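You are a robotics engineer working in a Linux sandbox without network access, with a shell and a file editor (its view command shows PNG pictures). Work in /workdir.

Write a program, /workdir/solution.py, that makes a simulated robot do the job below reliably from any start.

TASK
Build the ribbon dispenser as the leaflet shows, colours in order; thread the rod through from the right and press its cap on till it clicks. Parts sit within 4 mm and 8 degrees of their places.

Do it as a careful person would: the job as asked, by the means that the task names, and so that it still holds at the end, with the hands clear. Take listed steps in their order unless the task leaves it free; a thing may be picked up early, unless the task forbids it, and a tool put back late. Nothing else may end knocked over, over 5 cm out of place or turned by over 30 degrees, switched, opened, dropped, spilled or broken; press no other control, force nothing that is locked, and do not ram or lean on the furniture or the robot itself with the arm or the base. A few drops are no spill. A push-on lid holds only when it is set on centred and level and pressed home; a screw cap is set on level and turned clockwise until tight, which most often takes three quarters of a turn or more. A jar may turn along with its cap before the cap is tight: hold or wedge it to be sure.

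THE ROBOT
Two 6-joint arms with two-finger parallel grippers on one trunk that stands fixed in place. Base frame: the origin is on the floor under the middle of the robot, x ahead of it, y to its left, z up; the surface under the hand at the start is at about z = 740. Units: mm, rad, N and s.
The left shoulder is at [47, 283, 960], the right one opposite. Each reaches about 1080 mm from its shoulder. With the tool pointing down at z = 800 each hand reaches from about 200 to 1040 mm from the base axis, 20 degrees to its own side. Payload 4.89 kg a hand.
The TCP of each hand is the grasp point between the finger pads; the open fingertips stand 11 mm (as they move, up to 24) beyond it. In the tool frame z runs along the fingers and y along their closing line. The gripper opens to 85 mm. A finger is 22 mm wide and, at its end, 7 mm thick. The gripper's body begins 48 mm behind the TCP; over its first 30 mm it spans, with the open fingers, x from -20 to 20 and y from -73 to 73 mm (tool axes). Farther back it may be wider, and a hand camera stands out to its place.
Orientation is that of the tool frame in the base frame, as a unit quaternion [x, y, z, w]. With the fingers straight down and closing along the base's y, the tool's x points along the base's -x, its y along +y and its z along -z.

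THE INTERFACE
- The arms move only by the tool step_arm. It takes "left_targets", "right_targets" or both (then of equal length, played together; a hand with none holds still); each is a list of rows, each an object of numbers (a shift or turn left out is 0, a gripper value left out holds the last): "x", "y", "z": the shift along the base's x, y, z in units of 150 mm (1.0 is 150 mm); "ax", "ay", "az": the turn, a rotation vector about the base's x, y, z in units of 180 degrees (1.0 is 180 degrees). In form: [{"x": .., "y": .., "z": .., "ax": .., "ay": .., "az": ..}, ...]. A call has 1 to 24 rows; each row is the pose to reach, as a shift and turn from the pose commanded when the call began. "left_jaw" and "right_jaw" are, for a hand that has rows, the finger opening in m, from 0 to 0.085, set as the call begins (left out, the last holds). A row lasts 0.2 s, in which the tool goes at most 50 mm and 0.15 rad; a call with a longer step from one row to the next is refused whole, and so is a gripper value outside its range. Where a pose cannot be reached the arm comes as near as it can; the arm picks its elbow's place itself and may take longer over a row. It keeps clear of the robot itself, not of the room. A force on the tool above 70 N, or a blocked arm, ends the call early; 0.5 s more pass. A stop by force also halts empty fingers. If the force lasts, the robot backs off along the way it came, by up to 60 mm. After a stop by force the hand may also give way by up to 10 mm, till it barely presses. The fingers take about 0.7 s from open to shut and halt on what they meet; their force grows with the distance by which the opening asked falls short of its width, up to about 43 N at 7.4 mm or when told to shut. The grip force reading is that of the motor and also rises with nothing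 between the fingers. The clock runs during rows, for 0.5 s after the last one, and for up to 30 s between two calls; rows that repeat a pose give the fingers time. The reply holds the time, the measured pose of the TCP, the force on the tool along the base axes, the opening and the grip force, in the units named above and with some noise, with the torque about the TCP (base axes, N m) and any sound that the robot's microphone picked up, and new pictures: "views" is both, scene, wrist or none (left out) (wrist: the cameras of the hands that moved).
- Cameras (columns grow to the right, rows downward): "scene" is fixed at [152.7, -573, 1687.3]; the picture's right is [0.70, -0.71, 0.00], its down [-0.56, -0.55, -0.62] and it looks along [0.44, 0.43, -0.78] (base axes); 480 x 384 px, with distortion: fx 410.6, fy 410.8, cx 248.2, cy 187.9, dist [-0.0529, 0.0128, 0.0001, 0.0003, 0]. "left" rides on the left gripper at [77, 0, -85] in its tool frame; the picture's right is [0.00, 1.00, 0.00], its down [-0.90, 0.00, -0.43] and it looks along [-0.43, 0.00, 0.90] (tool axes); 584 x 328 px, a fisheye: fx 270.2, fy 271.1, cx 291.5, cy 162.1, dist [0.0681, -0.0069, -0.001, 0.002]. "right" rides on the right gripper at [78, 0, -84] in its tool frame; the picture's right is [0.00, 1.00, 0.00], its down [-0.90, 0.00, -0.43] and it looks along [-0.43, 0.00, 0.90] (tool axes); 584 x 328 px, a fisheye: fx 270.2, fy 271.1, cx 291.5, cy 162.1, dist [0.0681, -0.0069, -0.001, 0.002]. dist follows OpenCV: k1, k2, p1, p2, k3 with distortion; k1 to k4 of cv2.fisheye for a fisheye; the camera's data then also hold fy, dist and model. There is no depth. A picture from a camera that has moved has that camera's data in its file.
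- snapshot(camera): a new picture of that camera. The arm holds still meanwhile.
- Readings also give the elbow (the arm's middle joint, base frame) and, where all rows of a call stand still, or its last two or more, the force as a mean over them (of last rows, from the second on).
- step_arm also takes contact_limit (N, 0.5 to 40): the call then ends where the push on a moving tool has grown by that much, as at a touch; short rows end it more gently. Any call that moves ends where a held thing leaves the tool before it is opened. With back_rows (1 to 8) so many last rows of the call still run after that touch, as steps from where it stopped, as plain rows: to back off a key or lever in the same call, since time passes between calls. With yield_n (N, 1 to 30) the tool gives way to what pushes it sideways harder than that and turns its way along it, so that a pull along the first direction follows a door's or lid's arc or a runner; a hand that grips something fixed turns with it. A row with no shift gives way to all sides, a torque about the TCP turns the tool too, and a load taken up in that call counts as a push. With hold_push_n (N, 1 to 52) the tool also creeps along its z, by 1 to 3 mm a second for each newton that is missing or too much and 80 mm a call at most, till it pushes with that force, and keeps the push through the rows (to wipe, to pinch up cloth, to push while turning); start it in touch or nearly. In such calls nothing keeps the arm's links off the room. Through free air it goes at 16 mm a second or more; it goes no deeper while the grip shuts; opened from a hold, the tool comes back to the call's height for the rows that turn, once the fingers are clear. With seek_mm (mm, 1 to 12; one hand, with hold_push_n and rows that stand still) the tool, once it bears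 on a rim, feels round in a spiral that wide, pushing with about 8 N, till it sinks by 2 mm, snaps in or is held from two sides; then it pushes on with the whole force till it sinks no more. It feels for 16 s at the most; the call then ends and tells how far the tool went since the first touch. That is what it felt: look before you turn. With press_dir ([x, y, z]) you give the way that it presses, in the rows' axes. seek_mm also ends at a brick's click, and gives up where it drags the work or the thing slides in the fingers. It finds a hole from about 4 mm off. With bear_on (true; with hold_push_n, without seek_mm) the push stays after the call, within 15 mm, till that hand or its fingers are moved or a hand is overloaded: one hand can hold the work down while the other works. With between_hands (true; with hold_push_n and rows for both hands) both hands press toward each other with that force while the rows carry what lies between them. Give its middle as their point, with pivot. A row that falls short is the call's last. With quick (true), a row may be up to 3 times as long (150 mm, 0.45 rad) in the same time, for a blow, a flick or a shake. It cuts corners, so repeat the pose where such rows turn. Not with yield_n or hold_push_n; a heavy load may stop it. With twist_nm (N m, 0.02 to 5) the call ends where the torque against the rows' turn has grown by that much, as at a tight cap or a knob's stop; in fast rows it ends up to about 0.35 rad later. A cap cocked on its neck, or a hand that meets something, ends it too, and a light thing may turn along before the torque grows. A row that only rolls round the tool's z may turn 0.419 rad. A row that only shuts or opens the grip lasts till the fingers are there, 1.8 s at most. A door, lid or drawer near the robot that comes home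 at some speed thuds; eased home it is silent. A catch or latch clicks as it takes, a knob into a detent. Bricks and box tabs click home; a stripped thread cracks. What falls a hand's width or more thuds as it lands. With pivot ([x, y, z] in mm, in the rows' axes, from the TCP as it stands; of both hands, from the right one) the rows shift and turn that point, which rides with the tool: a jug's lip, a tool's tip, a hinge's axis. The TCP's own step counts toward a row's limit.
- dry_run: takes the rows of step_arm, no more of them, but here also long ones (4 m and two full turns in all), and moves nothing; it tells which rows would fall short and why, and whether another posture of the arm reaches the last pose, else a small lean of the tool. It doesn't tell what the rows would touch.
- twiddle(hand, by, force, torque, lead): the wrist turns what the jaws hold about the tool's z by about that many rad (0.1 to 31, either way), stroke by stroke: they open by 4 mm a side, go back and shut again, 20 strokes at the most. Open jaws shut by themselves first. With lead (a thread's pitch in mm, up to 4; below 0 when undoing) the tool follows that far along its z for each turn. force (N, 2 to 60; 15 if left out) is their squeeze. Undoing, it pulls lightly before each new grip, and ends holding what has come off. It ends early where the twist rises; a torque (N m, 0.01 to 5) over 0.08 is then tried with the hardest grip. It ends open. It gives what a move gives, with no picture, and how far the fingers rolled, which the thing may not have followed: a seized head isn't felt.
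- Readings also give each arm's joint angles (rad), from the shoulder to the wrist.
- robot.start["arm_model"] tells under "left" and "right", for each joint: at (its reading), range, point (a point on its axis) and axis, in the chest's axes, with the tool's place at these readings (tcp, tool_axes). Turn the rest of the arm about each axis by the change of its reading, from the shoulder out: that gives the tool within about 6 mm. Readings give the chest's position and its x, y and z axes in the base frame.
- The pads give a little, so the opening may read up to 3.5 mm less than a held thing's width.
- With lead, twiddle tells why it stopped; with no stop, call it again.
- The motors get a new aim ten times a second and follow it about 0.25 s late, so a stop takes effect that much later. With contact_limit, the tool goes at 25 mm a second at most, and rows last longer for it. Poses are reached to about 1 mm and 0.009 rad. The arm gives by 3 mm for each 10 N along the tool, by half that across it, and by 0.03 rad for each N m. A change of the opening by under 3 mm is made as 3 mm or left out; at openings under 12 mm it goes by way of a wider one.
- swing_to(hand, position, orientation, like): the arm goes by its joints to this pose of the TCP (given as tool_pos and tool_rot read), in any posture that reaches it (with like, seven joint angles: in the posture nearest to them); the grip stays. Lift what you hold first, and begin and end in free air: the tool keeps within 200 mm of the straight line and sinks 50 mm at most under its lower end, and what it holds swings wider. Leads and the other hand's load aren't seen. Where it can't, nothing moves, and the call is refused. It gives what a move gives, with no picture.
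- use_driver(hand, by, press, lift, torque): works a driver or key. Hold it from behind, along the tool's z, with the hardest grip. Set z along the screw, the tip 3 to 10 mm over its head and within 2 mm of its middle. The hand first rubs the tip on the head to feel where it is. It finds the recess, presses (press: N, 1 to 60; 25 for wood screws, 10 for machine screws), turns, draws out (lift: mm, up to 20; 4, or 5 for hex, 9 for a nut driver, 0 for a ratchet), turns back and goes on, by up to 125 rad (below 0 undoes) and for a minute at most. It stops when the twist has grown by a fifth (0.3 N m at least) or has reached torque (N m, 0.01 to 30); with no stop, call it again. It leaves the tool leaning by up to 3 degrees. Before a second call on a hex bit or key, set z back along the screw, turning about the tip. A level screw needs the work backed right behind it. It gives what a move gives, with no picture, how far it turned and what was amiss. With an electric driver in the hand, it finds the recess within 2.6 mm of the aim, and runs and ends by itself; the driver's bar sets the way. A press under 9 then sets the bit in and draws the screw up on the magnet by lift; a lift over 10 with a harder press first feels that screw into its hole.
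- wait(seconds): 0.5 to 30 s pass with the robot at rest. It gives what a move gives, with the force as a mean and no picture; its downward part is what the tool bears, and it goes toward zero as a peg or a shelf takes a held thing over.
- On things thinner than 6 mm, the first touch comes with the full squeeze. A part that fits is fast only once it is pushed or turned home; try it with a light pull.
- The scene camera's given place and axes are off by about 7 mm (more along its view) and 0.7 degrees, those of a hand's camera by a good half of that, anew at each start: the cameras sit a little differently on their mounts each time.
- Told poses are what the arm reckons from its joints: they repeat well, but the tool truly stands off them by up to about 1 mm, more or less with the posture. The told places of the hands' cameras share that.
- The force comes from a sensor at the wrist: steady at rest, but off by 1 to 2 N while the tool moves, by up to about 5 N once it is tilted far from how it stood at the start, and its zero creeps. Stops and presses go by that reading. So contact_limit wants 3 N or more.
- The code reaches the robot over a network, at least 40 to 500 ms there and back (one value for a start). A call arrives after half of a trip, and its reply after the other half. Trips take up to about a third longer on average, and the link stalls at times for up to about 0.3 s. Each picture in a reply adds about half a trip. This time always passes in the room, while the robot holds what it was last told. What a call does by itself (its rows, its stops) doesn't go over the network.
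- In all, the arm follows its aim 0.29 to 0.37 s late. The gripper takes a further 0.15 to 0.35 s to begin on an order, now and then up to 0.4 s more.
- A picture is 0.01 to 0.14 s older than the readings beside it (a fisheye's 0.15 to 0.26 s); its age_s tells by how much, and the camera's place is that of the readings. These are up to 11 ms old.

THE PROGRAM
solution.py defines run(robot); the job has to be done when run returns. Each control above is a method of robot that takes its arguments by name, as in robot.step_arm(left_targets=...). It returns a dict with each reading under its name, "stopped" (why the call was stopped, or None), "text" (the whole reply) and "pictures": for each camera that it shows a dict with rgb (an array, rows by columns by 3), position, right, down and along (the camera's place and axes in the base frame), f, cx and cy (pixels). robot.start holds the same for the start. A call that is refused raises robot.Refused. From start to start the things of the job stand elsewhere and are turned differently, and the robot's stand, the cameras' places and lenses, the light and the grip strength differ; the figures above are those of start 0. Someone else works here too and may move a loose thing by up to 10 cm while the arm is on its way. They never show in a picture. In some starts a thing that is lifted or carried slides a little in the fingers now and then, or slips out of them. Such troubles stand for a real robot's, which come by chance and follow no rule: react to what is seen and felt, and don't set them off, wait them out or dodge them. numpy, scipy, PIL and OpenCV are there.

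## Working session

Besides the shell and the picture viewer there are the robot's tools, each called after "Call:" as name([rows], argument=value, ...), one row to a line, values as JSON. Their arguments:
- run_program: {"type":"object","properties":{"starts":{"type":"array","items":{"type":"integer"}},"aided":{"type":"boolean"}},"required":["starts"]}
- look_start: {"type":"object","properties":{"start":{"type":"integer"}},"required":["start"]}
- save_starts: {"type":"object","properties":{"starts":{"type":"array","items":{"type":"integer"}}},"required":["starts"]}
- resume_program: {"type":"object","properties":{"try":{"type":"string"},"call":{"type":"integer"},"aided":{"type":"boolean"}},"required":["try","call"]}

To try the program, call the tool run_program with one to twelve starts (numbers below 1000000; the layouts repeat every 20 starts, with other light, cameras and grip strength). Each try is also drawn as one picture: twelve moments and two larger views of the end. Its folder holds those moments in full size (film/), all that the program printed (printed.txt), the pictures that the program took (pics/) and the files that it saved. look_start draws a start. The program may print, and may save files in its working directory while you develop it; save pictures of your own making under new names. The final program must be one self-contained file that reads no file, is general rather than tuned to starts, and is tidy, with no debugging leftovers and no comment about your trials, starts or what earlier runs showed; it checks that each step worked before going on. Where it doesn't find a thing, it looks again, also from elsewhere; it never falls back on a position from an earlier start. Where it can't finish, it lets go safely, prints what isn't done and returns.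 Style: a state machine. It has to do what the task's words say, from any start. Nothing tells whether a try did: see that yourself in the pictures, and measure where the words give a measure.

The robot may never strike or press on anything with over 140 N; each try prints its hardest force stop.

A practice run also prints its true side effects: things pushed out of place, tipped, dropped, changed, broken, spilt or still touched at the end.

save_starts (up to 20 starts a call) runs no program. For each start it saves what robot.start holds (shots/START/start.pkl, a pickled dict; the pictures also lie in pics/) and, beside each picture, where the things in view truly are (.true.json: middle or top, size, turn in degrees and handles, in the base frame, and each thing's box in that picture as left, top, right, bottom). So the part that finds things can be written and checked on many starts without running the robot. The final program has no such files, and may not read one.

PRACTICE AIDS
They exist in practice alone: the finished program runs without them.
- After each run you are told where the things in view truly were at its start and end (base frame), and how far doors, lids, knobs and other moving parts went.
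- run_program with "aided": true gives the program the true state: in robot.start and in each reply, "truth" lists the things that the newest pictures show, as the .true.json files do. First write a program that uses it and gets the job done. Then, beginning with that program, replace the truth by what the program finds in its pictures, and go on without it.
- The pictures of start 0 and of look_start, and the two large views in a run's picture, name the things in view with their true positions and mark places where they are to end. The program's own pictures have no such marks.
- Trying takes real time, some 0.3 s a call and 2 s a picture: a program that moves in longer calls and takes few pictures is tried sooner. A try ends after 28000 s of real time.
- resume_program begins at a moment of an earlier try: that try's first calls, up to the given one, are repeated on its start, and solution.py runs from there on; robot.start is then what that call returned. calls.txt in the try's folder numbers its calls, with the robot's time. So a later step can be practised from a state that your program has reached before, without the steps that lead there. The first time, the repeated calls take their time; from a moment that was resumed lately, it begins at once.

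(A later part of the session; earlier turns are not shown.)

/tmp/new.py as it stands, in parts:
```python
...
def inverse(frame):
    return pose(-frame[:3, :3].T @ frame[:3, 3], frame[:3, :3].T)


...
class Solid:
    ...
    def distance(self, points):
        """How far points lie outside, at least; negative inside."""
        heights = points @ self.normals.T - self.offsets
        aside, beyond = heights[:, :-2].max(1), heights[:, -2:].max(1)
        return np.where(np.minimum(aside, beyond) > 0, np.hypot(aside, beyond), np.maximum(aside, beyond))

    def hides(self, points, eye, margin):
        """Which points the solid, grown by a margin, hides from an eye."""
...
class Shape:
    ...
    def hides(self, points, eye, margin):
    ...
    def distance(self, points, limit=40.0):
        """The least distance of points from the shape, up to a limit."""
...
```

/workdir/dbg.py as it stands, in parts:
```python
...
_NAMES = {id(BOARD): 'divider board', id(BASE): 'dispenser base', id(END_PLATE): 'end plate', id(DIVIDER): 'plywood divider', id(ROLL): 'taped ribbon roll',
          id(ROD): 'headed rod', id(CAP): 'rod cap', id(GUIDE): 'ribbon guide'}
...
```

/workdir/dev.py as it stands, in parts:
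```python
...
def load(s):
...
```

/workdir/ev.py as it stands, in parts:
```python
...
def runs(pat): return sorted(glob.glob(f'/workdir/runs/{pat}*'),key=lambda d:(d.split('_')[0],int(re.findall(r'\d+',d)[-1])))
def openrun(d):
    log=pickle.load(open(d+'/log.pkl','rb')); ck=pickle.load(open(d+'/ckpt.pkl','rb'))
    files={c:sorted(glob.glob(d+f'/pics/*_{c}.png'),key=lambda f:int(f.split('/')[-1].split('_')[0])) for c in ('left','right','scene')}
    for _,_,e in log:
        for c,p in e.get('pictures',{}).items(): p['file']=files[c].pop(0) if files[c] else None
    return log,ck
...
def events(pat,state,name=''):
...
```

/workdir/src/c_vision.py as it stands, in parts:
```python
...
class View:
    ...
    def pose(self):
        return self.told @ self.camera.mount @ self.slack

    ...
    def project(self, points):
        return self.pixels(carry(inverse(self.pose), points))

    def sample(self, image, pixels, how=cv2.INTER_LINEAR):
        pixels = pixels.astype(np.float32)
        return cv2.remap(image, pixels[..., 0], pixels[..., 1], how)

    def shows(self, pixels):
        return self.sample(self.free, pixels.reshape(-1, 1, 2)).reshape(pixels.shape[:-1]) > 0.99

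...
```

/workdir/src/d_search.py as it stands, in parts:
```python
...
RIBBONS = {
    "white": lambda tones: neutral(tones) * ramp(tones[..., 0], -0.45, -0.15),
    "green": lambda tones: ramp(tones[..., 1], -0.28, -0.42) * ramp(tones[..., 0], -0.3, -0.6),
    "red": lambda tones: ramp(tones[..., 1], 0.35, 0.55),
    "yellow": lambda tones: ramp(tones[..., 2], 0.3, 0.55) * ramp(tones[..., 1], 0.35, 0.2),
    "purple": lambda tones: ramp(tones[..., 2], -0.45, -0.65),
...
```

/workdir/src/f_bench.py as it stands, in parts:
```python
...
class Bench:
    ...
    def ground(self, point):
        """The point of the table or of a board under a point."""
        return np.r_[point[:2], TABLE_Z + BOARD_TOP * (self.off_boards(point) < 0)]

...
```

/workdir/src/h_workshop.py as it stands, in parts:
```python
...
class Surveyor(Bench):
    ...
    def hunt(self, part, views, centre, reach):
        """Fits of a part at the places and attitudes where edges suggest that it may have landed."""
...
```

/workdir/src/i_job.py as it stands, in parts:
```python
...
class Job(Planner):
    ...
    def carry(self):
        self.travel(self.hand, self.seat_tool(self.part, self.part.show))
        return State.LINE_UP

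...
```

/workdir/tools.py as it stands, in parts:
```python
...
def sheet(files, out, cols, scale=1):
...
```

View /workdir/v/a.png

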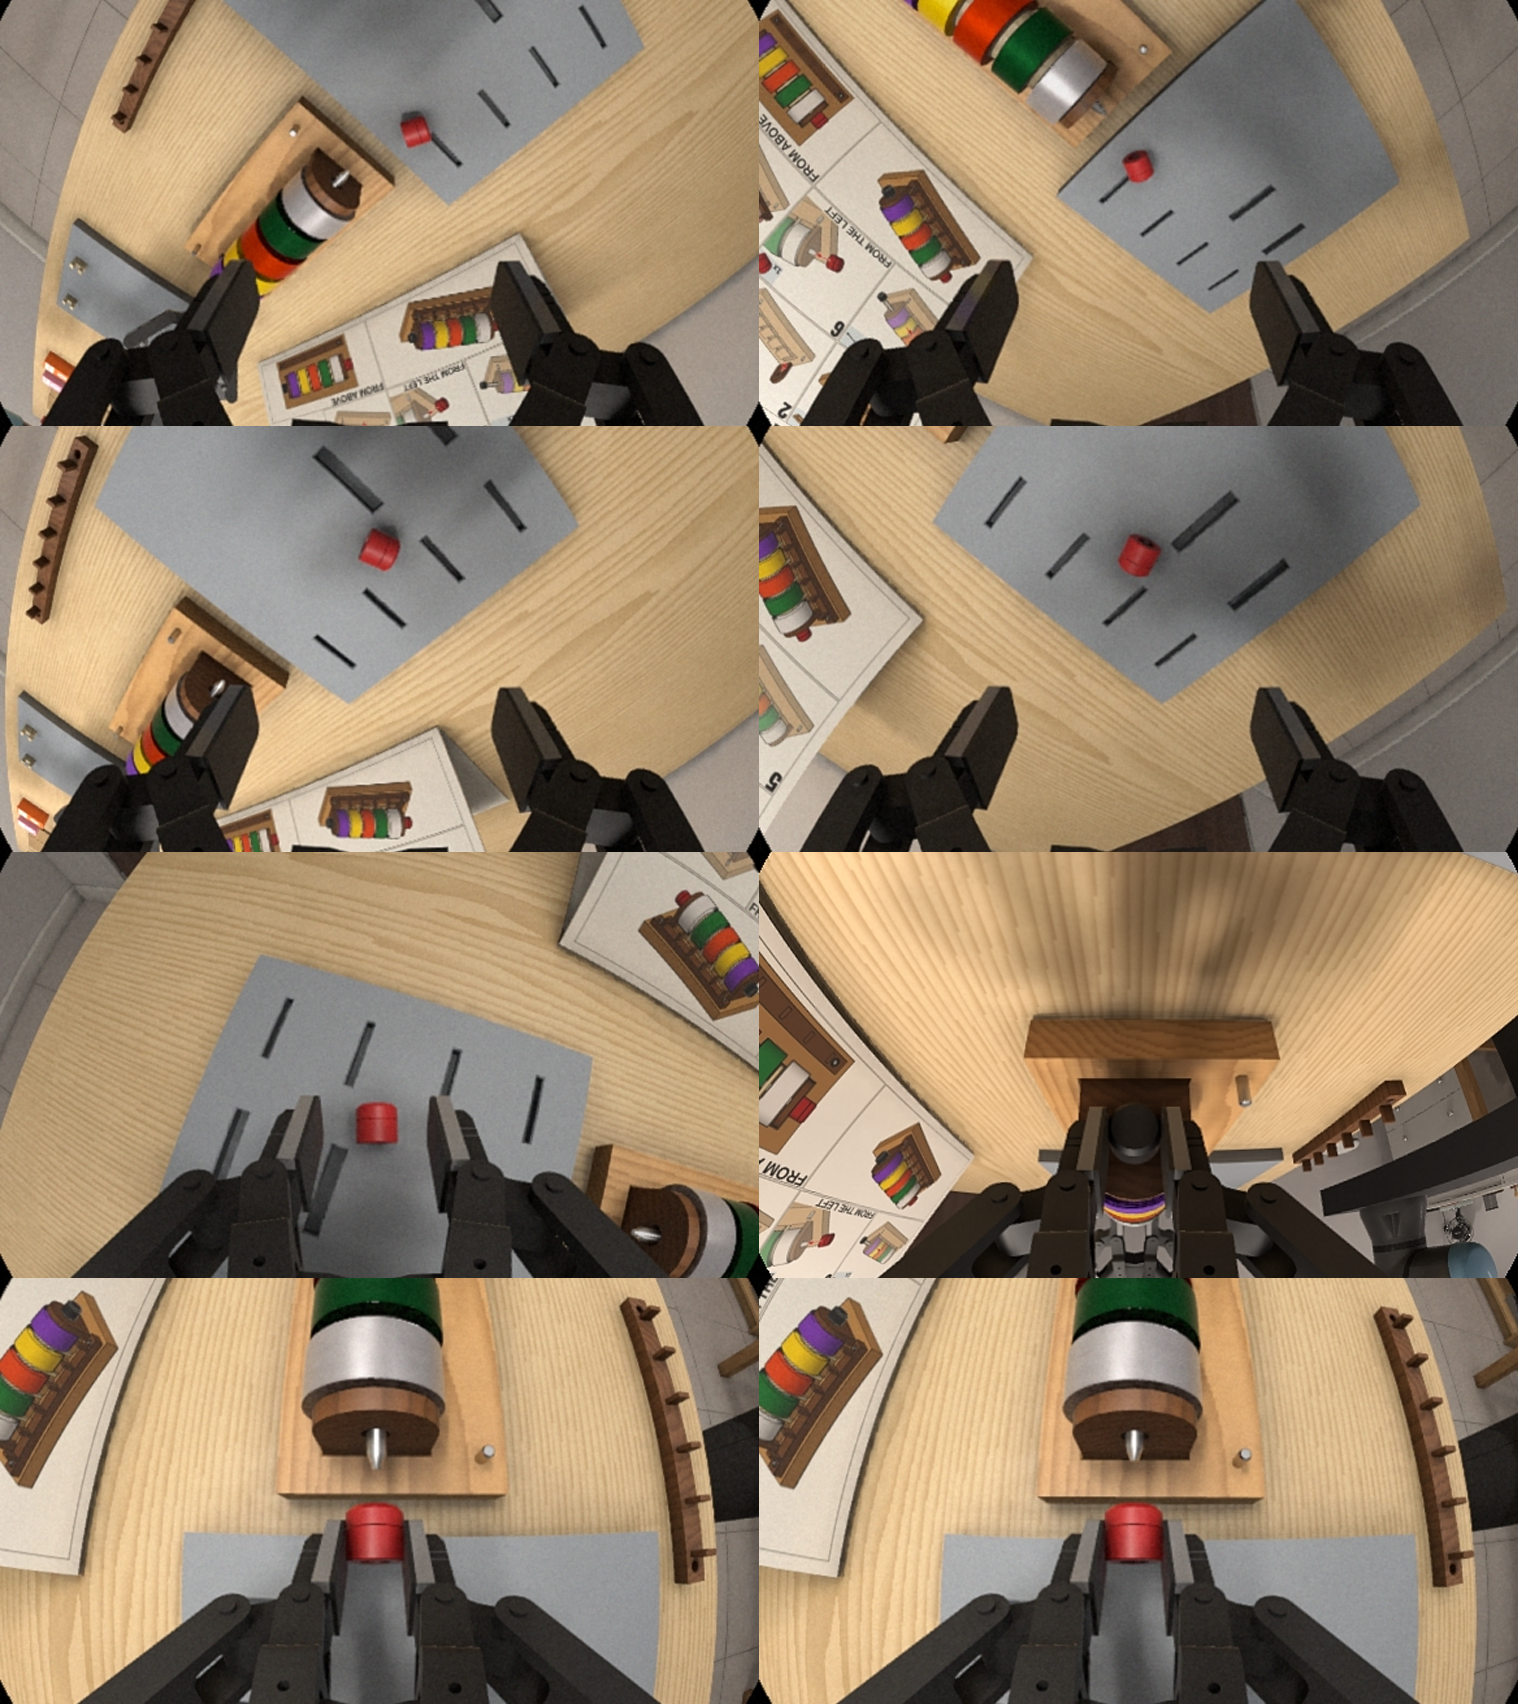

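```bash
cd /workdir && grep -n -E "^#3(4|5)[0-9] " runs/019_start11/printed.txt | head; grep -E "^#4(6|7|8)[0-9] " runs/019_start7/printed.txt | head -12; python - <<'E'
from ev import *
fs=[]
for r,calls in (('019_start11',range(340,350)),('019_start7',list(range(465,474))+list(range(484,489)))):
    log,ck=openrun(runs(r)[0]); fs+=[p['file'] for i in calls for p in log[i][2].get('pictures',{}).values()][-2 if r.endswith('11') else -4:]
print(fs); sheet(fs,'v/a.png',2,1.3)
E
```

```text
266:#341 SEARCH cap
276:#345 LOCATE cap
281:#349 TAKE cap
283:#349 PUSH cap
285:#349 RECOVER cap
286:#351 LOCATE cap
291:#355 TAKE cap
293:#355 PUSH cap
295:#355 RECOVER cap
296:#357 LOCATE cap
#462 RECOVER guide
#465 SEARCH guide
#469 LOCATE guide
#473 TAKE guide
#473 PUSH guide
#480 SEARCH guide
#484 LOCATE guide
#488 TAKE guide
#488 PUSH guide
['/workdir/runs/019_start11/pics/394_left.png', '/workdir/runs/019_start11/pics/396_left.png', '/workdir/runs/019_start7/pics/526_left.png', '/workdir/runs/019_start7/pics/538_left.png', '/workdir/runs/019_start7/pics/540_left.png', '/workdir/runs/019_start7/pics/542_left.png']
```

View /workdir/v/a.png

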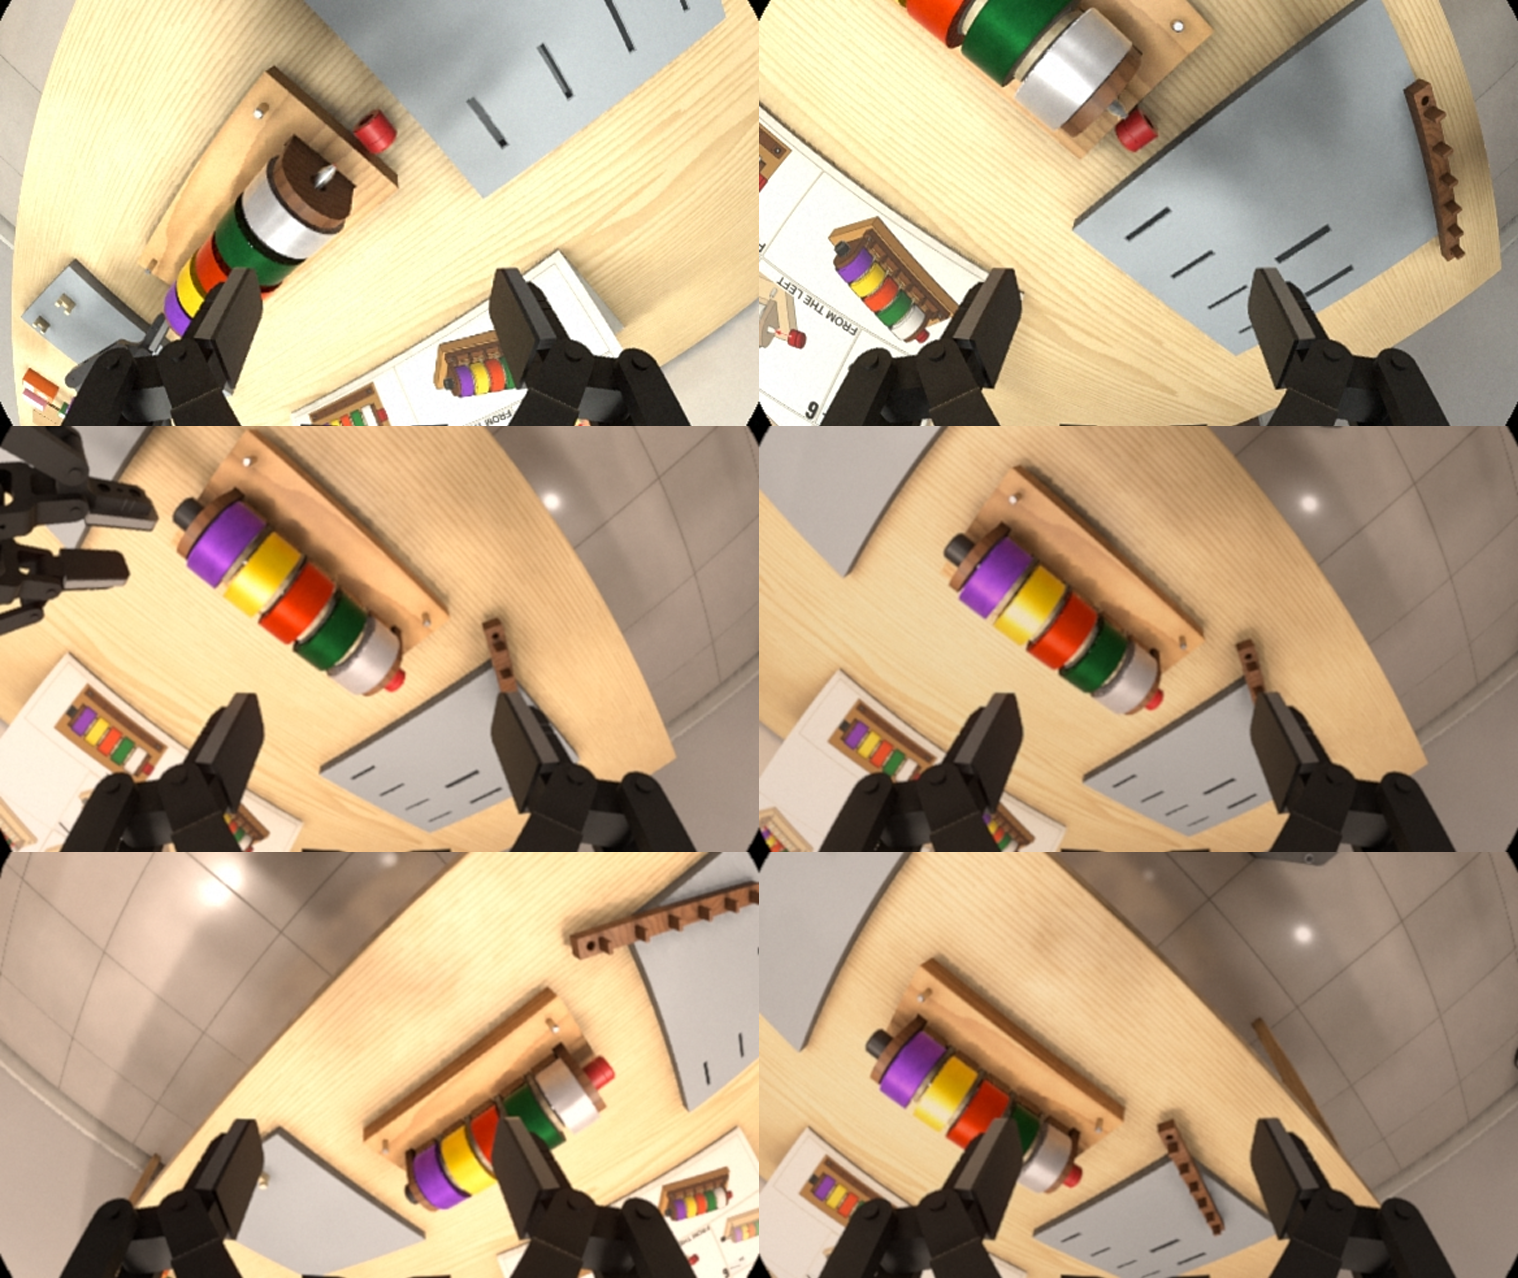

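```bash
cd /workdir
cat > t24.py <<'E'
# collect candidate fits of all SEARCH events with truth label and tones
from ev import *
import sys,pickle
out=[]
rng=np.random.default_rng(0)
def inner(shape):
    p=shape.middle+rng.uniform(-1,1,(20000,3))*(shape.skin.max(0)-shape.middle)
    return p[np.min([s.distance(p) for s in shape.solids],0)<-1.5][:150]
for pat in sys.argv[2:]:
  last=None
  for run,c,job,views in events(pat,'SEARCH'):
    part=job.lost[0]
    if last==(run,part.name,1): continue
    last=(run,part.name,1) if last==(run,part.name,0) else (run,part.name,0)
    views=views[:2]
    if len(views)<2: continue
    centre=job.ground(part.middle)
    fits=job.hunt(part,views,centre,160)
    P=inner(part.shape)
    for f in fits:
        m=carry(f.pose,part.shape.middle)
        ts=[t for v in views for t in v.truth if t['name']==_NAMES[id(part.shape)]]
        d=min([np.linalg.norm(m-t['centre']) for t in ts],default=999)
        T=[]
        for v in f.views:
            pts=carry(f.pose,P); px=v.project(pts); ok=v.shows(px)
            for sh,w in f.blockers+v.blockers:
                b=inverse(w); ok[ok]=~sh.hides(carry(b,pts[ok]),carry(b,v.pose[:3,3]),0.8)
            T.append(v.sample(v.tones,px[:,None])[ok,0])
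        out.append((run,c,part.name,f.score,f.count,d,np.concatenate(T),m))
    print(run,c,part.name,[(round(o[3],2),int(o[5])) for o in out[-len(fits):] if o[3]>.5] if fits else '',flush=True)
pickle.dump(out,open(sys.argv[1],'wb'))
E
(OMP_NUM_THREADS=1 python t24.py v/c1.pkl 016 017 018 019_start1 > v/c1.txt 2>&1 &  OMP_NUM_THREADS=1 python t24.py v/c2.pkl 019_start2 019_start4 019_start5 019_start7 019_start8 > v/c2.txt 2>&1; wait); cat v/c1.txt v/c2.txt | cut -c1-200
```

```text
Traceback (most recent call last):
  File "/workdir/t24.py", line 22, in <module>
    ts=[t for v in views for t in v.truth if t['name']==_NAMES[id(part.shape)]]
                                                        ^^^^^^
NameError: name '_NAMES' is not defined
Traceback (most recent call last):
  File "/workdir/t24.py", line 22, in <module>
    ts=[t for v in views for t in v.truth if t['name']==_NAMES[id(part.shape)]]
                                                        ^^^^^^
NameError: name '_NAMES' is not defined
```

```bash
cd /workdir && sed -i "s/_NAMES\[/ns['_NAMES'][/" t24.py && (OMP_NUM_THREADS=1 python t24.py v/c1.pkl 016 017 018 019_start1 > v/c1.txt 2>&1 &  OMP_NUM_THREADS=1 python t24.py v/c2.pkl 019_start2 019_start4 019_start5 019_start7 019_start8 > v/c2.txt 2>&1; wait); cat v/c1.txt v/c2.txt | cut -c1-170
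```

```text
016_start6 114 divider [(0.9, 1), (0.9, 0), (0.9, 1), (0.53, 7)]
016_start12 53 end plate [(0.81, 2), (0.81, 2), (0.81, 2)]
016_start17 218 red roll [(0.95, 0), (0.95, 0), (0.95, 0), (0.95, 0), (0.95, 1)]
017_start12 5 end plate [(0.81, 2), (0.81, 2), (0.81, 2), (0.81, 2), (0.56, 84)]
017_start12 18 end plate [(0.82, 2), (0.81, 2), (0.82, 2), (0.81, 2), (0.57, 84)]
018_start6 5 divider [(0.88, 1), (0.55, 5), (0.91, 1), (0.91, 1), (0.91, 1), (0.64, 35), (0.55, 39), (0.53, 47), (0.54, 40), (0.84, 2)]
018_start6 27 divider [(0.85, 1), (0.85, 1), (0.84, 0), (0.84, 1), (0.59, 37), (0.5, 35), (0.53, 42), (0.55, 77), (0.51, 47), (0.58, 84)]
019_start1 169 white roll [(0.72, 0), (0.72, 1), (0.72, 1), (0.72, 0), (0.72, 1)]
019_start1 191 white roll [(0.78, 3), (0.79, 3), (0.78, 3), (0.78, 3), (0.78, 3)]
019_start1 235 green roll []
019_start1 254 green roll [(0.55, 189), (0.62, 68), (0.54, 196), (0.55, 64)]
019_start11 295 rod [(0.6, 2)]
019_start11 341 cap [(0.7, 1), (0.62, 2), (0.62, 3), (0.53, 3), (0.6, 4)]
019_start12 219 red roll [(0.95, 1), (0.95, 1), (0.95, 1), (0.96, 1), (0.96, 1), (0.95, 1)]
019_start12 338 cap [(0.8, 0), (0.77, 0), (0.74, 1), (0.52, 1), (0.52, 1)]
019_start12 401 guide [(0.58, 109), (0.64, 0), (0.58, 109), (0.64, 0), (0.53, 16), (0.55, 119)]
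019_start13 175 white roll [(0.69, 2), (0.69, 2), (0.67, 2), (0.69, 2), (0.69, 2)]
019_start13 244 red roll [(0.5, 70), (0.53, 66)]
019_start13 256 red roll []
019_start19 198 green roll []
019_start19 220 green roll [(0.52, 59), (0.57, 95), (0.54, 68), (0.5, 67)]
019_start20 40 end plate [(0.55, 281)]
019_start20 50 end plate []
019_start22 199 green roll [(0.93, 0), (0.93, 1), (0.93, 1), (0.93, 1), (0.93, 1), (0.59, 111), (0.6, 150)]
019_start22 243 red roll [(0.93, 0), (0.93, 0), (0.93, 0), (0.93, 0), (0.93, 0), (0.5, 53)]
019_start22 298 yellow roll [(0.91, 1), (0.91, 1), (0.91, 1), (0.61, 101)]
019_start22 366 rod []
019_start22 379 rod [(0.68, 2), (0.55, 10)]
019_start22 451 cap [(0.8, 3), (0.61, 0), (0.73, 3), (0.71, 3), (0.56, 3)]
019_start22 496 guide [(0.51, 153), (0.53, 162), (0.76, 1), (0.72, 14), (0.56, 44), (0.53, 130), (0.76, 1), (0.52, 126), (0.79, 2)]
019_start23 153 divider [(0.82, 1), (0.58, 10), (0.53, 46), (0.86, 1), (0.51, 6), (0.52, 38), (0.54, 159), (0.52, 152), (0.55, 150)]
019_start23 206 white roll [(0.8, 2), (0.8, 2), (0.8, 2), (0.8, 3), (0.8, 2), (0.53, 78)]
019_start23 273 red roll [(0.92, 0), (0.92, 0), (0.92, 0), (0.92, 0), (0.92, 0)]
019_start23 393 cap [(0.7, 1), (0.8, 2), (0.63, 2), (0.69, 1), (0.61, 1)]
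019_start23 427 cap [(0.81, 2), (0.63, 0), (0.72, 3), (0.53, 0), (0.56, 1)]
019_start23 472 guide [(0.64, 150), (0.64, 157), (0.5, 152), (0.61, 164), (0.61, 159)]
019_start4 179 white roll [(0.76, 2), (0.77, 2), (0.76, 3), (0.77, 3)]
019_start4 224 green roll []
019_start4 241 green roll []
019_start5 204 green roll [(0.93, 2), (0.93, 1), (0.92, 1), (0.92, 1), (0.56, 83)]
019_start5 348 cap [(0.72, 1), (0.73, 0), (0.83, 1), (0.68, 0), (0.63, 2)]
019_start7 39 base [(0.76, 0), (0.55, 0), (0.51, 32), (0.55, 0)]
019_start7 217 green roll [(0.87, 1), (0.87, 1), (0.87, 1)]
019_start7 261 red roll [(0.9, 0), (0.9, 0), (0.9, 0), (0.9, 0), (0.9, 0), (0.56, 73), (0.5, 70), (0.54, 74), (0.9, 0)]
019_start7 304 yellow roll [(0.87, 1), (0.88, 1), (0.51, 126)]
019_start7 351 purple roll [(0.92, 1), (0.92, 1), (0.92, 1), (0.92, 0), (0.92, 0), (0.5, 51)]
019_start7 395 rod [(0.61, 2), (0.52, 194)]
019_start7 465 guide [(0.52, 101), (0.52, 101), (0.59, 243), (0.57, 271), (0.55, 236), (0.58, 213), (0.58, 223), (0.53, 280)]
019_start7 480 guide [(0.58, 262), (0.54, 289), (0.58, 273), (0.56, 273), (0.56, 216), (0.59, 238), (0.56, 246), (0.55, 216), (0.55, 223)]
019_start8 304 cap [(0.7, 2), (0.73, 1), (0.6, 1), (0.68, 3), (0.61, 1)]
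```

```bash
cd /workdir && cat > t25.py <<'E'
from ev import *
import pickle
out=pickle.load(open('v/c1.pkl','rb'))+pickle.load(open('v/c2.pkl','rb'))
tone={'end plate':walnut,'guide':walnut,'cap':cherry,'rod':dark,'divider':wood,'base':beech}
for name in ('divider','end plate','guide','cap','rod','roll'):
    print('==',name); seen=set()
    for run,c,nm,sc,n,d,T,m in out:
        if name not in nm or sc<.48 or not len(T): continue
        k=(run,c,int(d/8))
        if k in seen: continue
        seen.add(k)
        t=tone.get(nm) or RIBBONS[nm.split()[0]]
        print(run[:3]+run[9:],c,nm[:6],'sc %.2f n%d d%d'%(sc,n,d),'tone %.2f'%t(T).mean(),len(T),np.median(T,0) if name in('divider','rod') else '', '<<<' if d<5 else '')
E
python t25.py
```

```text
== divider
0166 114 divide sc 0.90 n210 d1 tone 0.66 300 [ 0.16 -0.07 -0.07] <<<
0186 5 divide sc 0.88 n208 d1 tone 0.85 300 [ 0.18 -0.04 -0.03] <<<
0186 5 divide sc 0.64 n101 d35 tone 0.50 282 [-0.04 -0.06 -0.13] 
0186 5 divide sc 0.53 n92 d47 tone 0.50 154 [ 0.01 -0.06 -0.1 ] 
0186 27 divide sc 0.85 n189 d1 tone 0.89 300 [ 0.15 -0.03 -0.03] <<<
0186 27 divide sc 0.59 n84 d37 tone 1.00 290 [-0.03 -0.01 -0.03] 
0186 27 divide sc 0.53 n78 d42 tone 0.50 220 [-0.05 -0.06 -0.13] 
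0186 27 divide sc 0.55 n81 d77 tone 1.00 300 [ 0.04 -0.01 -0.02] 
0186 27 divide sc 0.58 n107 d84 tone 1.00 300 [ 0.03 -0.01 -0.02] 
01923 153 divide sc 0.82 n260 d1 tone 0.94 300 [0.18 0.   0.  ] <<<
01923 153 divide sc 0.58 n184 d10 tone 0.74 250 [0.18 0.   0.  ] 
01923 153 divide sc 0.53 n110 d46 tone 1.00 300 [-0.04 -0.   -0.02] 
01923 153 divide sc 0.52 n93 d38 tone 0.00 272 [-0.09 -0.13 -0.24] 
01923 153 divide sc 0.54 n88 d159 tone 0.97 298 [-0.24 -0.01 -0.03] 
01923 153 divide sc 0.55 n95 d150 tone 1.00 285 [-0.16 -0.01 -0.03] 
== end plate
01612 53 end pl sc 0.81 n296 d2 tone 1.00 300  <<<
01712 5 end pl sc 0.81 n297 d2 tone 1.00 294  <<<
01712 5 end pl sc 0.56 n164 d84 tone 0.40 184  
01712 18 end pl sc 0.82 n294 d2 tone 1.00 296  <<<
01712 18 end pl sc 0.57 n156 d84 tone 0.39 157  
01920 40 end pl sc 0.55 n210 d281 tone 0.14 244  
== guide
01912 401 guide sc 0.58 n390 d109 tone 0.01 247  
01912 401 guide sc 0.64 n415 d0 tone 1.00 192  <<<
01912 401 guide sc 0.53 n227 d16 tone 0.89 184  
01912 401 guide sc 0.55 n518 d119 tone 0.06 300  
01922 496 guide sc 0.51 n497 d153 tone 0.00 300  
01922 496 guide sc 0.53 n500 d162 tone 0.00 300  
01922 496 guide sc 0.76 n345 d1 tone 1.00 151  <<<
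01922 496 guide sc 0.72 n209 d14 tone 0.94 167  
01922 496 guide sc 0.56 n221 d44 tone 0.89 175  
01922 496 guide sc 0.53 n461 d130 tone 0.00 289  
01922 496 guide sc 0.52 n460 d126 tone 0.00 286  
01923 472 guide sc 0.64 n331 d150 tone 0.00 295  
01923 472 guide sc 0.64 n332 d157 tone 0.00 300  
01923 472 guide sc 0.61 n332 d164 tone 0.00 295  
0197 465 guide sc 0.52 n517 d101 tone 0.01 300  
0197 465 guide sc 0.59 n238 d243 tone 0.00 206  
0197 465 guide sc 0.57 n239 d271 tone 0.00 210  
0197 465 guide sc 0.55 n233 d236 tone 0.00 203  
0197 465 guide sc 0.49 n313 d178 tone 0.00 214  
0197 465 guide sc 0.58 n535 d213 tone 0.08 300  
0197 465 guide sc 0.58 n237 d223 tone 0.00 204  
0197 465 guide sc 0.53 n235 d280 tone 0.00 196  
0197 480 guide sc 0.58 n256 d262 tone 0.00 233  
0197 480 guide sc 0.54 n292 d289 tone 0.00 213  
0197 480 guide sc 0.58 n259 d273 tone 0.00 226  
0197 480 guide sc 0.56 n259 d216 tone 0.00 241  
0197 480 guide sc 0.59 n254 d238 tone 0.00 226  
0197 480 guide sc 0.56 n258 d246 tone 0.00 225  
== cap
01911 341 cap sc 0.70 n197 d1 tone 0.92 300  <<<
01912 338 cap sc 0.80 n129 d0 tone 0.91 300  <<<
01922 451 cap sc 0.80 n147 d3 tone 0.96 300  <<<
01923 393 cap sc 0.70 n149 d1 tone 0.89 300  <<<
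01923 427 cap sc 0.81 n147 d2 tone 0.93 300  <<<
0195 348 cap sc 0.72 n148 d1 tone 1.00 300  <<<
0198 304 cap sc 0.70 n147 d2 tone 0.95 300  <<<
== rod
01911 295 rod sc 0.60 n200 d2 tone 0.67 161 [-0.81 -0.13 -0.25] <<<
01922 366 rod sc 0.48 n205 d11 tone 0.79 153 [-1.08 -0.13 -0.25] 
01922 379 rod sc 0.68 n292 d2 tone 0.71 300 [-0.78 -0.13 -0.25] <<<
01922 379 rod sc 0.55 n297 d10 tone 0.22 300 [-0.15 -0.13 -0.25] 
01922 379 rod sc 0.50 n300 d18 tone 0.62 300 [-0.53 -0.13 -0.25] 
0197 395 rod sc 0.61 n230 d2 tone 0.59 183 [-0.54 -0.12 -0.25] <<<
0197 395 rod sc 0.52 n178 d194 tone 0.27 177 [-0.17  0.03  0.03] 
== roll
01617 218 red ro sc 0.95 n275 d0 tone 0.31 300  <<<
0191 169 white  sc 0.72 n336 d0 tone 0.90 300  <<<
0191 191 white  sc 0.78 n378 d3 tone 0.84 300  <<<
0191 254 green  sc 0.55 n172 d189 tone 0.00 300  
0191 254 green  sc 0.62 n166 d68 tone 0.00 299  
0191 254 green  sc 0.54 n166 d196 tone 0.00 300  
01912 219 red ro sc 0.95 n326 d1 tone 0.35 300  <<<
01913 175 white  sc 0.69 n384 d2 tone 0.85 300  <<<
01913 244 red ro sc 0.50 n180 d70 tone 0.00 300  
01913 244 red ro sc 0.49 n176 d93 tone 0.00 300  
01919 220 green  sc 0.52 n168 d59 tone 0.00 300  
01919 220 green  sc 0.57 n176 d95 tone 0.00 300  
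01919 220 green  sc 0.54 n180 d68 tone 0.00 300  
01919 220 green  sc 0.50 n180 d77 tone 0.00 300  
01922 199 green  sc 0.93 n310 d0 tone 0.27 300  <<<
01922 199 green  sc 0.59 n164 d111 tone 0.00 300  
01922 199 green  sc 0.60 n145 d150 tone 0.00 288  
01922 243 red ro sc 0.93 n307 d0 tone 0.30 300  <<<
01922 243 red ro sc 0.50 n172 d53 tone 0.03 300  
01922 298 yellow sc 0.91 n306 d1 tone 0.39 290  <<<
01922 298 yellow sc 0.61 n159 d101 tone 0.00 300  
01923 206 white  sc 0.80 n288 d2 tone 0.89 240  <<<
01923 206 white  sc 0.53 n174 d78 tone 0.19 300  
01923 273 red ro sc 0.92 n382 d0 tone 0.45 300  <<<
0194 179 white  sc 0.76 n324 d2 tone 0.89 300  <<<
0195 204 green  sc 0.93 n329 d2 tone 0.31 300  <<<
0195 204 green  sc 0.56 n177 d83 tone 0.00 300  
0197 217 green  sc 0.87 n385 d1 tone 0.43 300  <<<
0197 217 green  sc 0.49 n183 d47 tone 0.08 300  
0197 261 red ro sc 0.90 n337 d0 tone 0.38 300  <<<
0197 261 red ro sc 0.56 n176 d73 tone 0.00 300  
0197 261 red ro sc 0.50 n140 d70 tone 0.00 264  
0197 304 yellow sc 0.87 n307 d1 tone 0.33 300  <<<
0197 304 yellow sc 0.51 n116 d126 tone 0.00 261  
0197 351 purple sc 0.92 n388 d1 tone 0.38 300  <<<
0197 351 purple sc 0.49 n168 d58 tone 0.00 300  
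0197 351 purple sc 0.50 n172 d51 tone 0.00 300  
```

```bash
cd /workdir && python - <<'E'
from ev import *
log,ck=openrun(runs('019_start1')[0])
prev=None
for i,(n,kw,e) in enumerate(log):
    for t in e.get('truth') or []:
        if t['name']=='plywood divider' and abs(t['centre'][1]+90)<14 and abs(t['centre'][0]-651)<25 and t['centre'][2]<800:
            s=(np.round(t['centre']).tolist(),t['tilt'])
            if s!=prev: print(i,s); prev=s
log,ck=openrun(runs('019_start5')[0])
for i in list(range(384,392))+list(range(397,402))+list(range(409,417))+[430,450,500]:
    n,kw,e=log[i]; print(i,e['right_tool_pos'],e['right_contact_force'],e['left_tool_pos'],e['left_contact_force'],[t['centre'] for t in e.get('truth') or [] if t['name']=='headed rod'],str(e['stopped'])[:200])
E
grep -n -A12 "FAULT: dropped white" runs/019_start1/printed.txt | cut -c1-150; grep -n -B3 -A62 "FAULT: dropped rod" runs/019_start22/printed.txt | grep -v "sc 0.[0-4]" | cut -c1-150
```

```text
154 ([650.0, -94.0, 790.0], 0)
155 ([650.0, -94.0, 789.0], 0)
156 ([650.0, -94.0, 781.0], 0)
232 ([651.0, -93.0, 781.0], 0)
280 ([649.0, -92.0, 786.0], 19)
281 ([651.0, -92.0, 785.0], 15)
384 [612.4, -132.6, 808.2] [1.5, 1.3, -1.5] [611.3, 120.3, 808.7] [2.4, 0.1, 0.1] [[612.0, -23.0, 790.0]] None
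385 [612.4, -132.5, 808.2] [1.2, 1.2, -1.6] [611.2, 112.7, 808.3] [2.8, 0.3, 0.3] [[612.0, -23.0, 790.0]] None
386 [612.8, -136.5, 808.8] [0.9, 0.3, -2.2] [611.5, 100.5, 809.1] [3.6, 0.6, 0.2] [[612.0, -27.0, 790.0]] stopped in row 16 (left hand): the force on the tool changed by as much as was asked; the commanded pose now lies on the row's line, as far along as the tool got
387 [612.8, -136.4, 808.8] [0.7, 0.4, -2.1] [611.4, 101.0, 808.7] [3.5, 0.4, -0.3] [[612.0, -27.0, 790.0]] None
388 [612.8, -136.3, 808.7] [1.1, 1.5, -2.2] [611.5, 113.0, 808.7] [2.3, -0.9, 0.5] [[612.0, -27.0, 790.0]] None
389 [612.8, -136.3, 808.7] [0.8, 1.7, -2.2] [611.5, 113.0, 808.7] [2.0, -0.7, 0.2] [[612.0, -27.0, 790.0]] None
390 [612.8, -136.3, 808.7] [0.9, 1.3, -2.5] [610.9, 120.1, 808.3] [3.1, -0.6, 0.0] [[612.0, -27.0, 790.0]] None
391 [612.8, -136.3, 808.7] [1.0, 1.3, -2.6] [611.0, 120.0, 808.3] [3.3, -0.7, -0.2] [[612.0, -27.0, 790.0]] None
397 [612.9, -136.2, 808.7] [0.8, 1.5, -2.3] [611.2, 112.7, 808.6] [2.4, 0.5, 0.9] [[612.0, -26.0, 790.0]] None
398 [613.4, -139.9, 809.2] [0.7, 0.3, -2.4] [612.0, 96.9, 808.3] [2.6, 1.8, 0.6] [[613.0, -30.0, 790.0]] stopped in row 19 (left hand): the force on the tool changed by as much as was asked; the commanded pose now lies on the row's line, as far along as the tool got
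399 [613.4, -139.8, 809.3] [0.9, 0.5, -2.3] [611.8, 96.9, 808.6] [2.0, 0.9, 0.2] [[613.0, -30.0, 790.0]] None
400 [613.4, -139.7, 809.3] [0.8, 1.4, -1.9] [611.5, 112.6, 808.1] [2.8, -0.4, -0.1] [[613.0, -30.0, 790.0]] None
401 [613.4, -139.7, 809.3] [0.7, 1.4, -2.1] [611.5, 112.5, 808.2] [2.8, -0.7, 0.6] [[613.0, -30.0, 790.0]] None
409 [613.4, -139.7, 809.3] [1.0, 1.5, -2.7] [611.6, 112.7, 808.4] [2.9, 0.8, 0.4] [[613.0, -30.0, 790.0]] None
410 [613.8, -143.2, 809.3] [0.4, -9.1, -1.7] [612.8, 92.9, 808.4] [2.7, 10.6, 1.8] [[613.0, -34.0, 790.0]] None
411 [613.7, -144.6, 809.4] [0.2, 1.3, -2.8] [612.7, 84.2, 809.2] [3.2, 3.6, 1.0] [[613.0, -40.0, 790.0]] stopped in row 12 (left hand): the force on the tool changed by as much as was asked; the commanded pose now lies on the row's line, as far along as the tool got
412 [614.1, -145.9, 809.7] [0.5, 1.0, -2.9] [612.1, 82.6, 808.8] [2.8, 3.1, 0.5] [[613.0, -42.0, 791.0]] stopped in row 6 (left hand): the force on the tool changed by as much as was asked; the commanded pose now lies on the row's line, as far along as the tool got
413 [614.1, -146.8, 809.6] [0.6, 1.4, -2.7] [612.6, 81.4, 808.6] [3.2, 3.0, 0.5] [[613.0, -43.0, 791.0]] stopped in row 6 (left hand): the force on the tool changed by as much as was asked; the commanded pose now lies on the row's line, as far along as the tool got
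414 [614.2, -147.0, 809.6] [0.4, 1.8, -2.8] [611.9, 88.6, 808.0] [3.2, -0.7, 0.2] [[613.0, -43.0, 791.0]] None
415 [614.2, -146.9, 809.6] [0.5, 1.4, -2.6] [611.8, 112.3, 807.6] [3.0, -0.5, 0.0] [[613.0, -43.0, 791.0]] None
416 [614.2, -147.0, 809.6] [0.4, 1.5, -2.8] [611.8, 112.2, 807.6] [3.2, -0.6, 0.2] [[613.0, -43.0, 791.0]] None
430 [614.4, -151.1, 810.2] [0.8, 1.4, -2.3] [612.1, 110.6, 814.6] [2.9, 0.1, 0.6] [[614.0, -47.0, 791.0]] None
450 [614.8, -156.4, 810.6] [1.4, 1.9, -2.5] [613.0, 113.7, 809.1] [4.2, -0.4, -0.3] [[614.0, -52.0, 791.0]] None
500 [616.0, -169.4, 811.8] [0.6, 1.6, -1.9] [616.2, 63.4, 805.1] [3.5, 0.5, 0.8] [[615.0, -65.0, 792.0]] None
142:FAULT: dropped white roll row 3 of 30
143-CARRY: injected slip
144-#188 RECOVER white roll
145-#191 SEARCH white roll
146-     f68 #195 roll v2 sc 0.78 n380 d[-0.6, 1.4, 1.8] r[-0.1, -0.1, 3.4] err [-2.1, -0.1, 2.3] tilt 0
147-     f69 #195 roll v2 sc 0.17 n362 d[5.9, -1.0, -2.5] r[0.1, -4.9, -6.1] err [-31.3, 70.8, 79.5] tilt 0
148-     f70 #195 roll v2 sc 0.78 n380 d[0.4, 0.2, 0.0] r[0.0, 0.0, -0.4] err [-1.7, -0.4, 0.5] tilt 0
149-#195 LOCATE white roll
150-     f71 #199 roll v2 sc 0.71 n364 d[-0.0, -0.1, 1.9] r[0.0, 0.3, -1.0] err [-1.7, -0.5, 2.4] tilt 0
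151-     f72 #199 roll v2 sc 0.70 n362 d[0.2, 0.2, 0.0] r[0.0, 0.0, -2.2] err [-1.5, -0.4, 0.5] tilt 0
152-     f73 #199 roll v2 sc 0.72 n360 d[-0.2, -0.0, -0.0] r[-0.0, -0.0, 3.1] err [-1.6, -0.4, 0.5] tilt 0
153-#199 TAKE white roll
154-     f74 #201 roll v3 sc 0.68 n504 d[-0.2, 0.3, -0.0] r[-0.0, -0.0, 0.6] err [-1.3, -0.7, 0.5] tilt 0
264-     f128 #356 rod v3 sc 0.66 n425 d[0.1, -0.0, 0.1] r[-0.0, -0.1, -0.1] err [-1.4, -0.6, 0.3] tilt 90
265-#359 LIFT rod
266-#361 CARRY rod
267:FAULT: dropped rod row 1 of 4
268-CARRY: injected slip
269-#363 RECOVER rod
270-#366 SEARCH rod
286-#370 LOCATE rod
287-     f144 #374 rod v2 sc 0.56 n324 d[6.3, 0.3, -6.0] r[0.3, -0.3, 1.8] err [-3.2, -3.1, 7.8] tilt 90
288-     f145 #374 rod v2 sc 0.63 n291 d[1.9, 1.2, -0.1] r[-0.1, -0.0, -2.6] err [2.0, -4.8, -12.6] tilt 90
289-#374 TAKE rod
290-     f146 #376 rod v3 sc 0.55 n388 d[0.8, -0.6, -0.0] r[-0.0, -0.0, -0.0] err [1.4, -5.6, -12.6] tilt 90
291-TAKE: the rod is not where it was
292-#376 RECOVER rod
293-#379 SEARCH rod
294-     f147 #383 rod v2 sc 0.63 n287 d[-2.4, -1.5, 6.1] r[0.3, -1.2, -0.6] err [1.2, -2.3, -8.4] tilt 90
295-     f148 #383 rod v2 sc 0.65 n273 d[1.2, 1.5, -0.1] r[0.0, -0.0, 0.4] err [2.2, -3.5, -12.6] tilt 90
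296-#383 LOCATE rod
297-     f149 #387 rod v2 sc 0.55 n292 d[-0.1, -0.2, 0.0] r[-0.0, 0.0, -0.1] err [2.1, -3.4, -12.6] tilt 90
298-     f150 #387 rod v2 sc 0.58 n292 d[0.0, -0.2, -0.0] r[0.0, -0.0, 0.1] err [1.9, -3.5, -12.6] tilt 90
299-#387 TAKE rod
300-     f151 #389 rod v3 sc 0.50 n393 d[-0.2, -0.4, 0.0] r[-0.0, 0.0, -0.1] err [1.5, -3.3, -12.6] tilt 90
301-TAKE: the rod is not where it was
302-#389 RECOVER rod
303-#392 SEARCH rod
304-     f152 #396 rod v2 sc 0.69 n281 d[-1.0, -0.9, 5.9] r[0.3, -1.6, -0.5] err [1.6, -2.4, -9.1] tilt 90
305-     f153 #396 rod v2 sc 0.64 n276 d[0.8, 1.3, -0.0] r[0.0, 0.0, 0.4] err [2.3, -3.2, -12.6] tilt 90
306-#396 LOCATE rod
307-     f154 #400 rod v2 sc 0.60 n294 d[1.4, -0.1, -0.1] r[0.0, -0.0, 0.1] err [2.1, -4.6, -12.6] tilt 90
308-     f155 #400 rod v2 sc 0.61 n292 d[0.0, 0.0, -0.0] r[0.0, -0.0, 0.1] err [2.0, -4.6, -12.6] tilt 90
309-#400 TAKE rod
310-     f156 #402 rod v3 sc 0.53 n392 d[-0.3, -0.3, 0.0] r[-0.0, 0.0, -0.0] err [1.8, -4.3, -12.6] tilt 90
311-TAKE: the rod is not where it was
312-#402 RECOVER rod
313-#405 SEARCH rod
314-     f157 #409 rod v2 sc 0.62 n293 d[-3.5, -2.7, 10.1] r[0.3, -3.1, -1.1] err [0.9, -1.1, -7.2] tilt 90
315-     f158 #409 rod v2 sc 0.54 n275 d[-0.3, 2.7, 0.0] r[0.0, -0.0, 0.8] err [2.3, -0.8, -12.6] tilt 90
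316-#409 LOCATE rod
317-     f159 #413 rod v2 sc 0.61 n294 d[0.2, 0.3, -1.2] r[-0.1, 1.7, 0.6] err [0.4, -1.2, -5.8] tilt 90
318-     f160 #413 rod v2 sc 0.52 n291 d[-0.6, 2.2, 0.0] r[0.0, -0.0, 0.3] err [2.1, -0.5, -12.6] tilt 90
319-#413 TAKE rod
320-     f161 #415 rod v3 sc 0.61 n422 d[-0.2, 0.4, -0.0] r[0.2, -0.8, 0.0] err [0.8, -1.1, -7.0] tilt 90
321-#418 LIFT rod
322-#420 CARRY rod
323-#421 LINE_UP rod
324-     f162 #424 base v2 sc 0.80 n121 d[-0.6, -0.2, 0.0] r[0.0, -0.0, 0.3] err [-1.1, 0.3, 0.0] tilt 0 dyaw 0.3
325-     f163 #424 rod v2 sc 0.60 n242 d[-1.0, -0.5, 0.8] r[0.0, 4.8, 0.4] err [-1.1, 0.5, 0.8] tilt 86
326-     f164 #424 rod v2 sc 0.60 n239 d[-1.2, 0.3, 1.1] r[0.0, 4.7, 0.7] err [-0.7, 0.6, 0.9] tilt 86
327-#427 THREAD rod
328-     feel short -0.1 F [ 0.4 -0.4 -1.1] 
329-     f165 #434 base v2 sc 0.70 n454 d[0.5, 0.7, 0.0] r[-0.0, 0.0, -0.4] err [-0.4, -0.2, 0.0] tilt 0 dyaw -0.1
```

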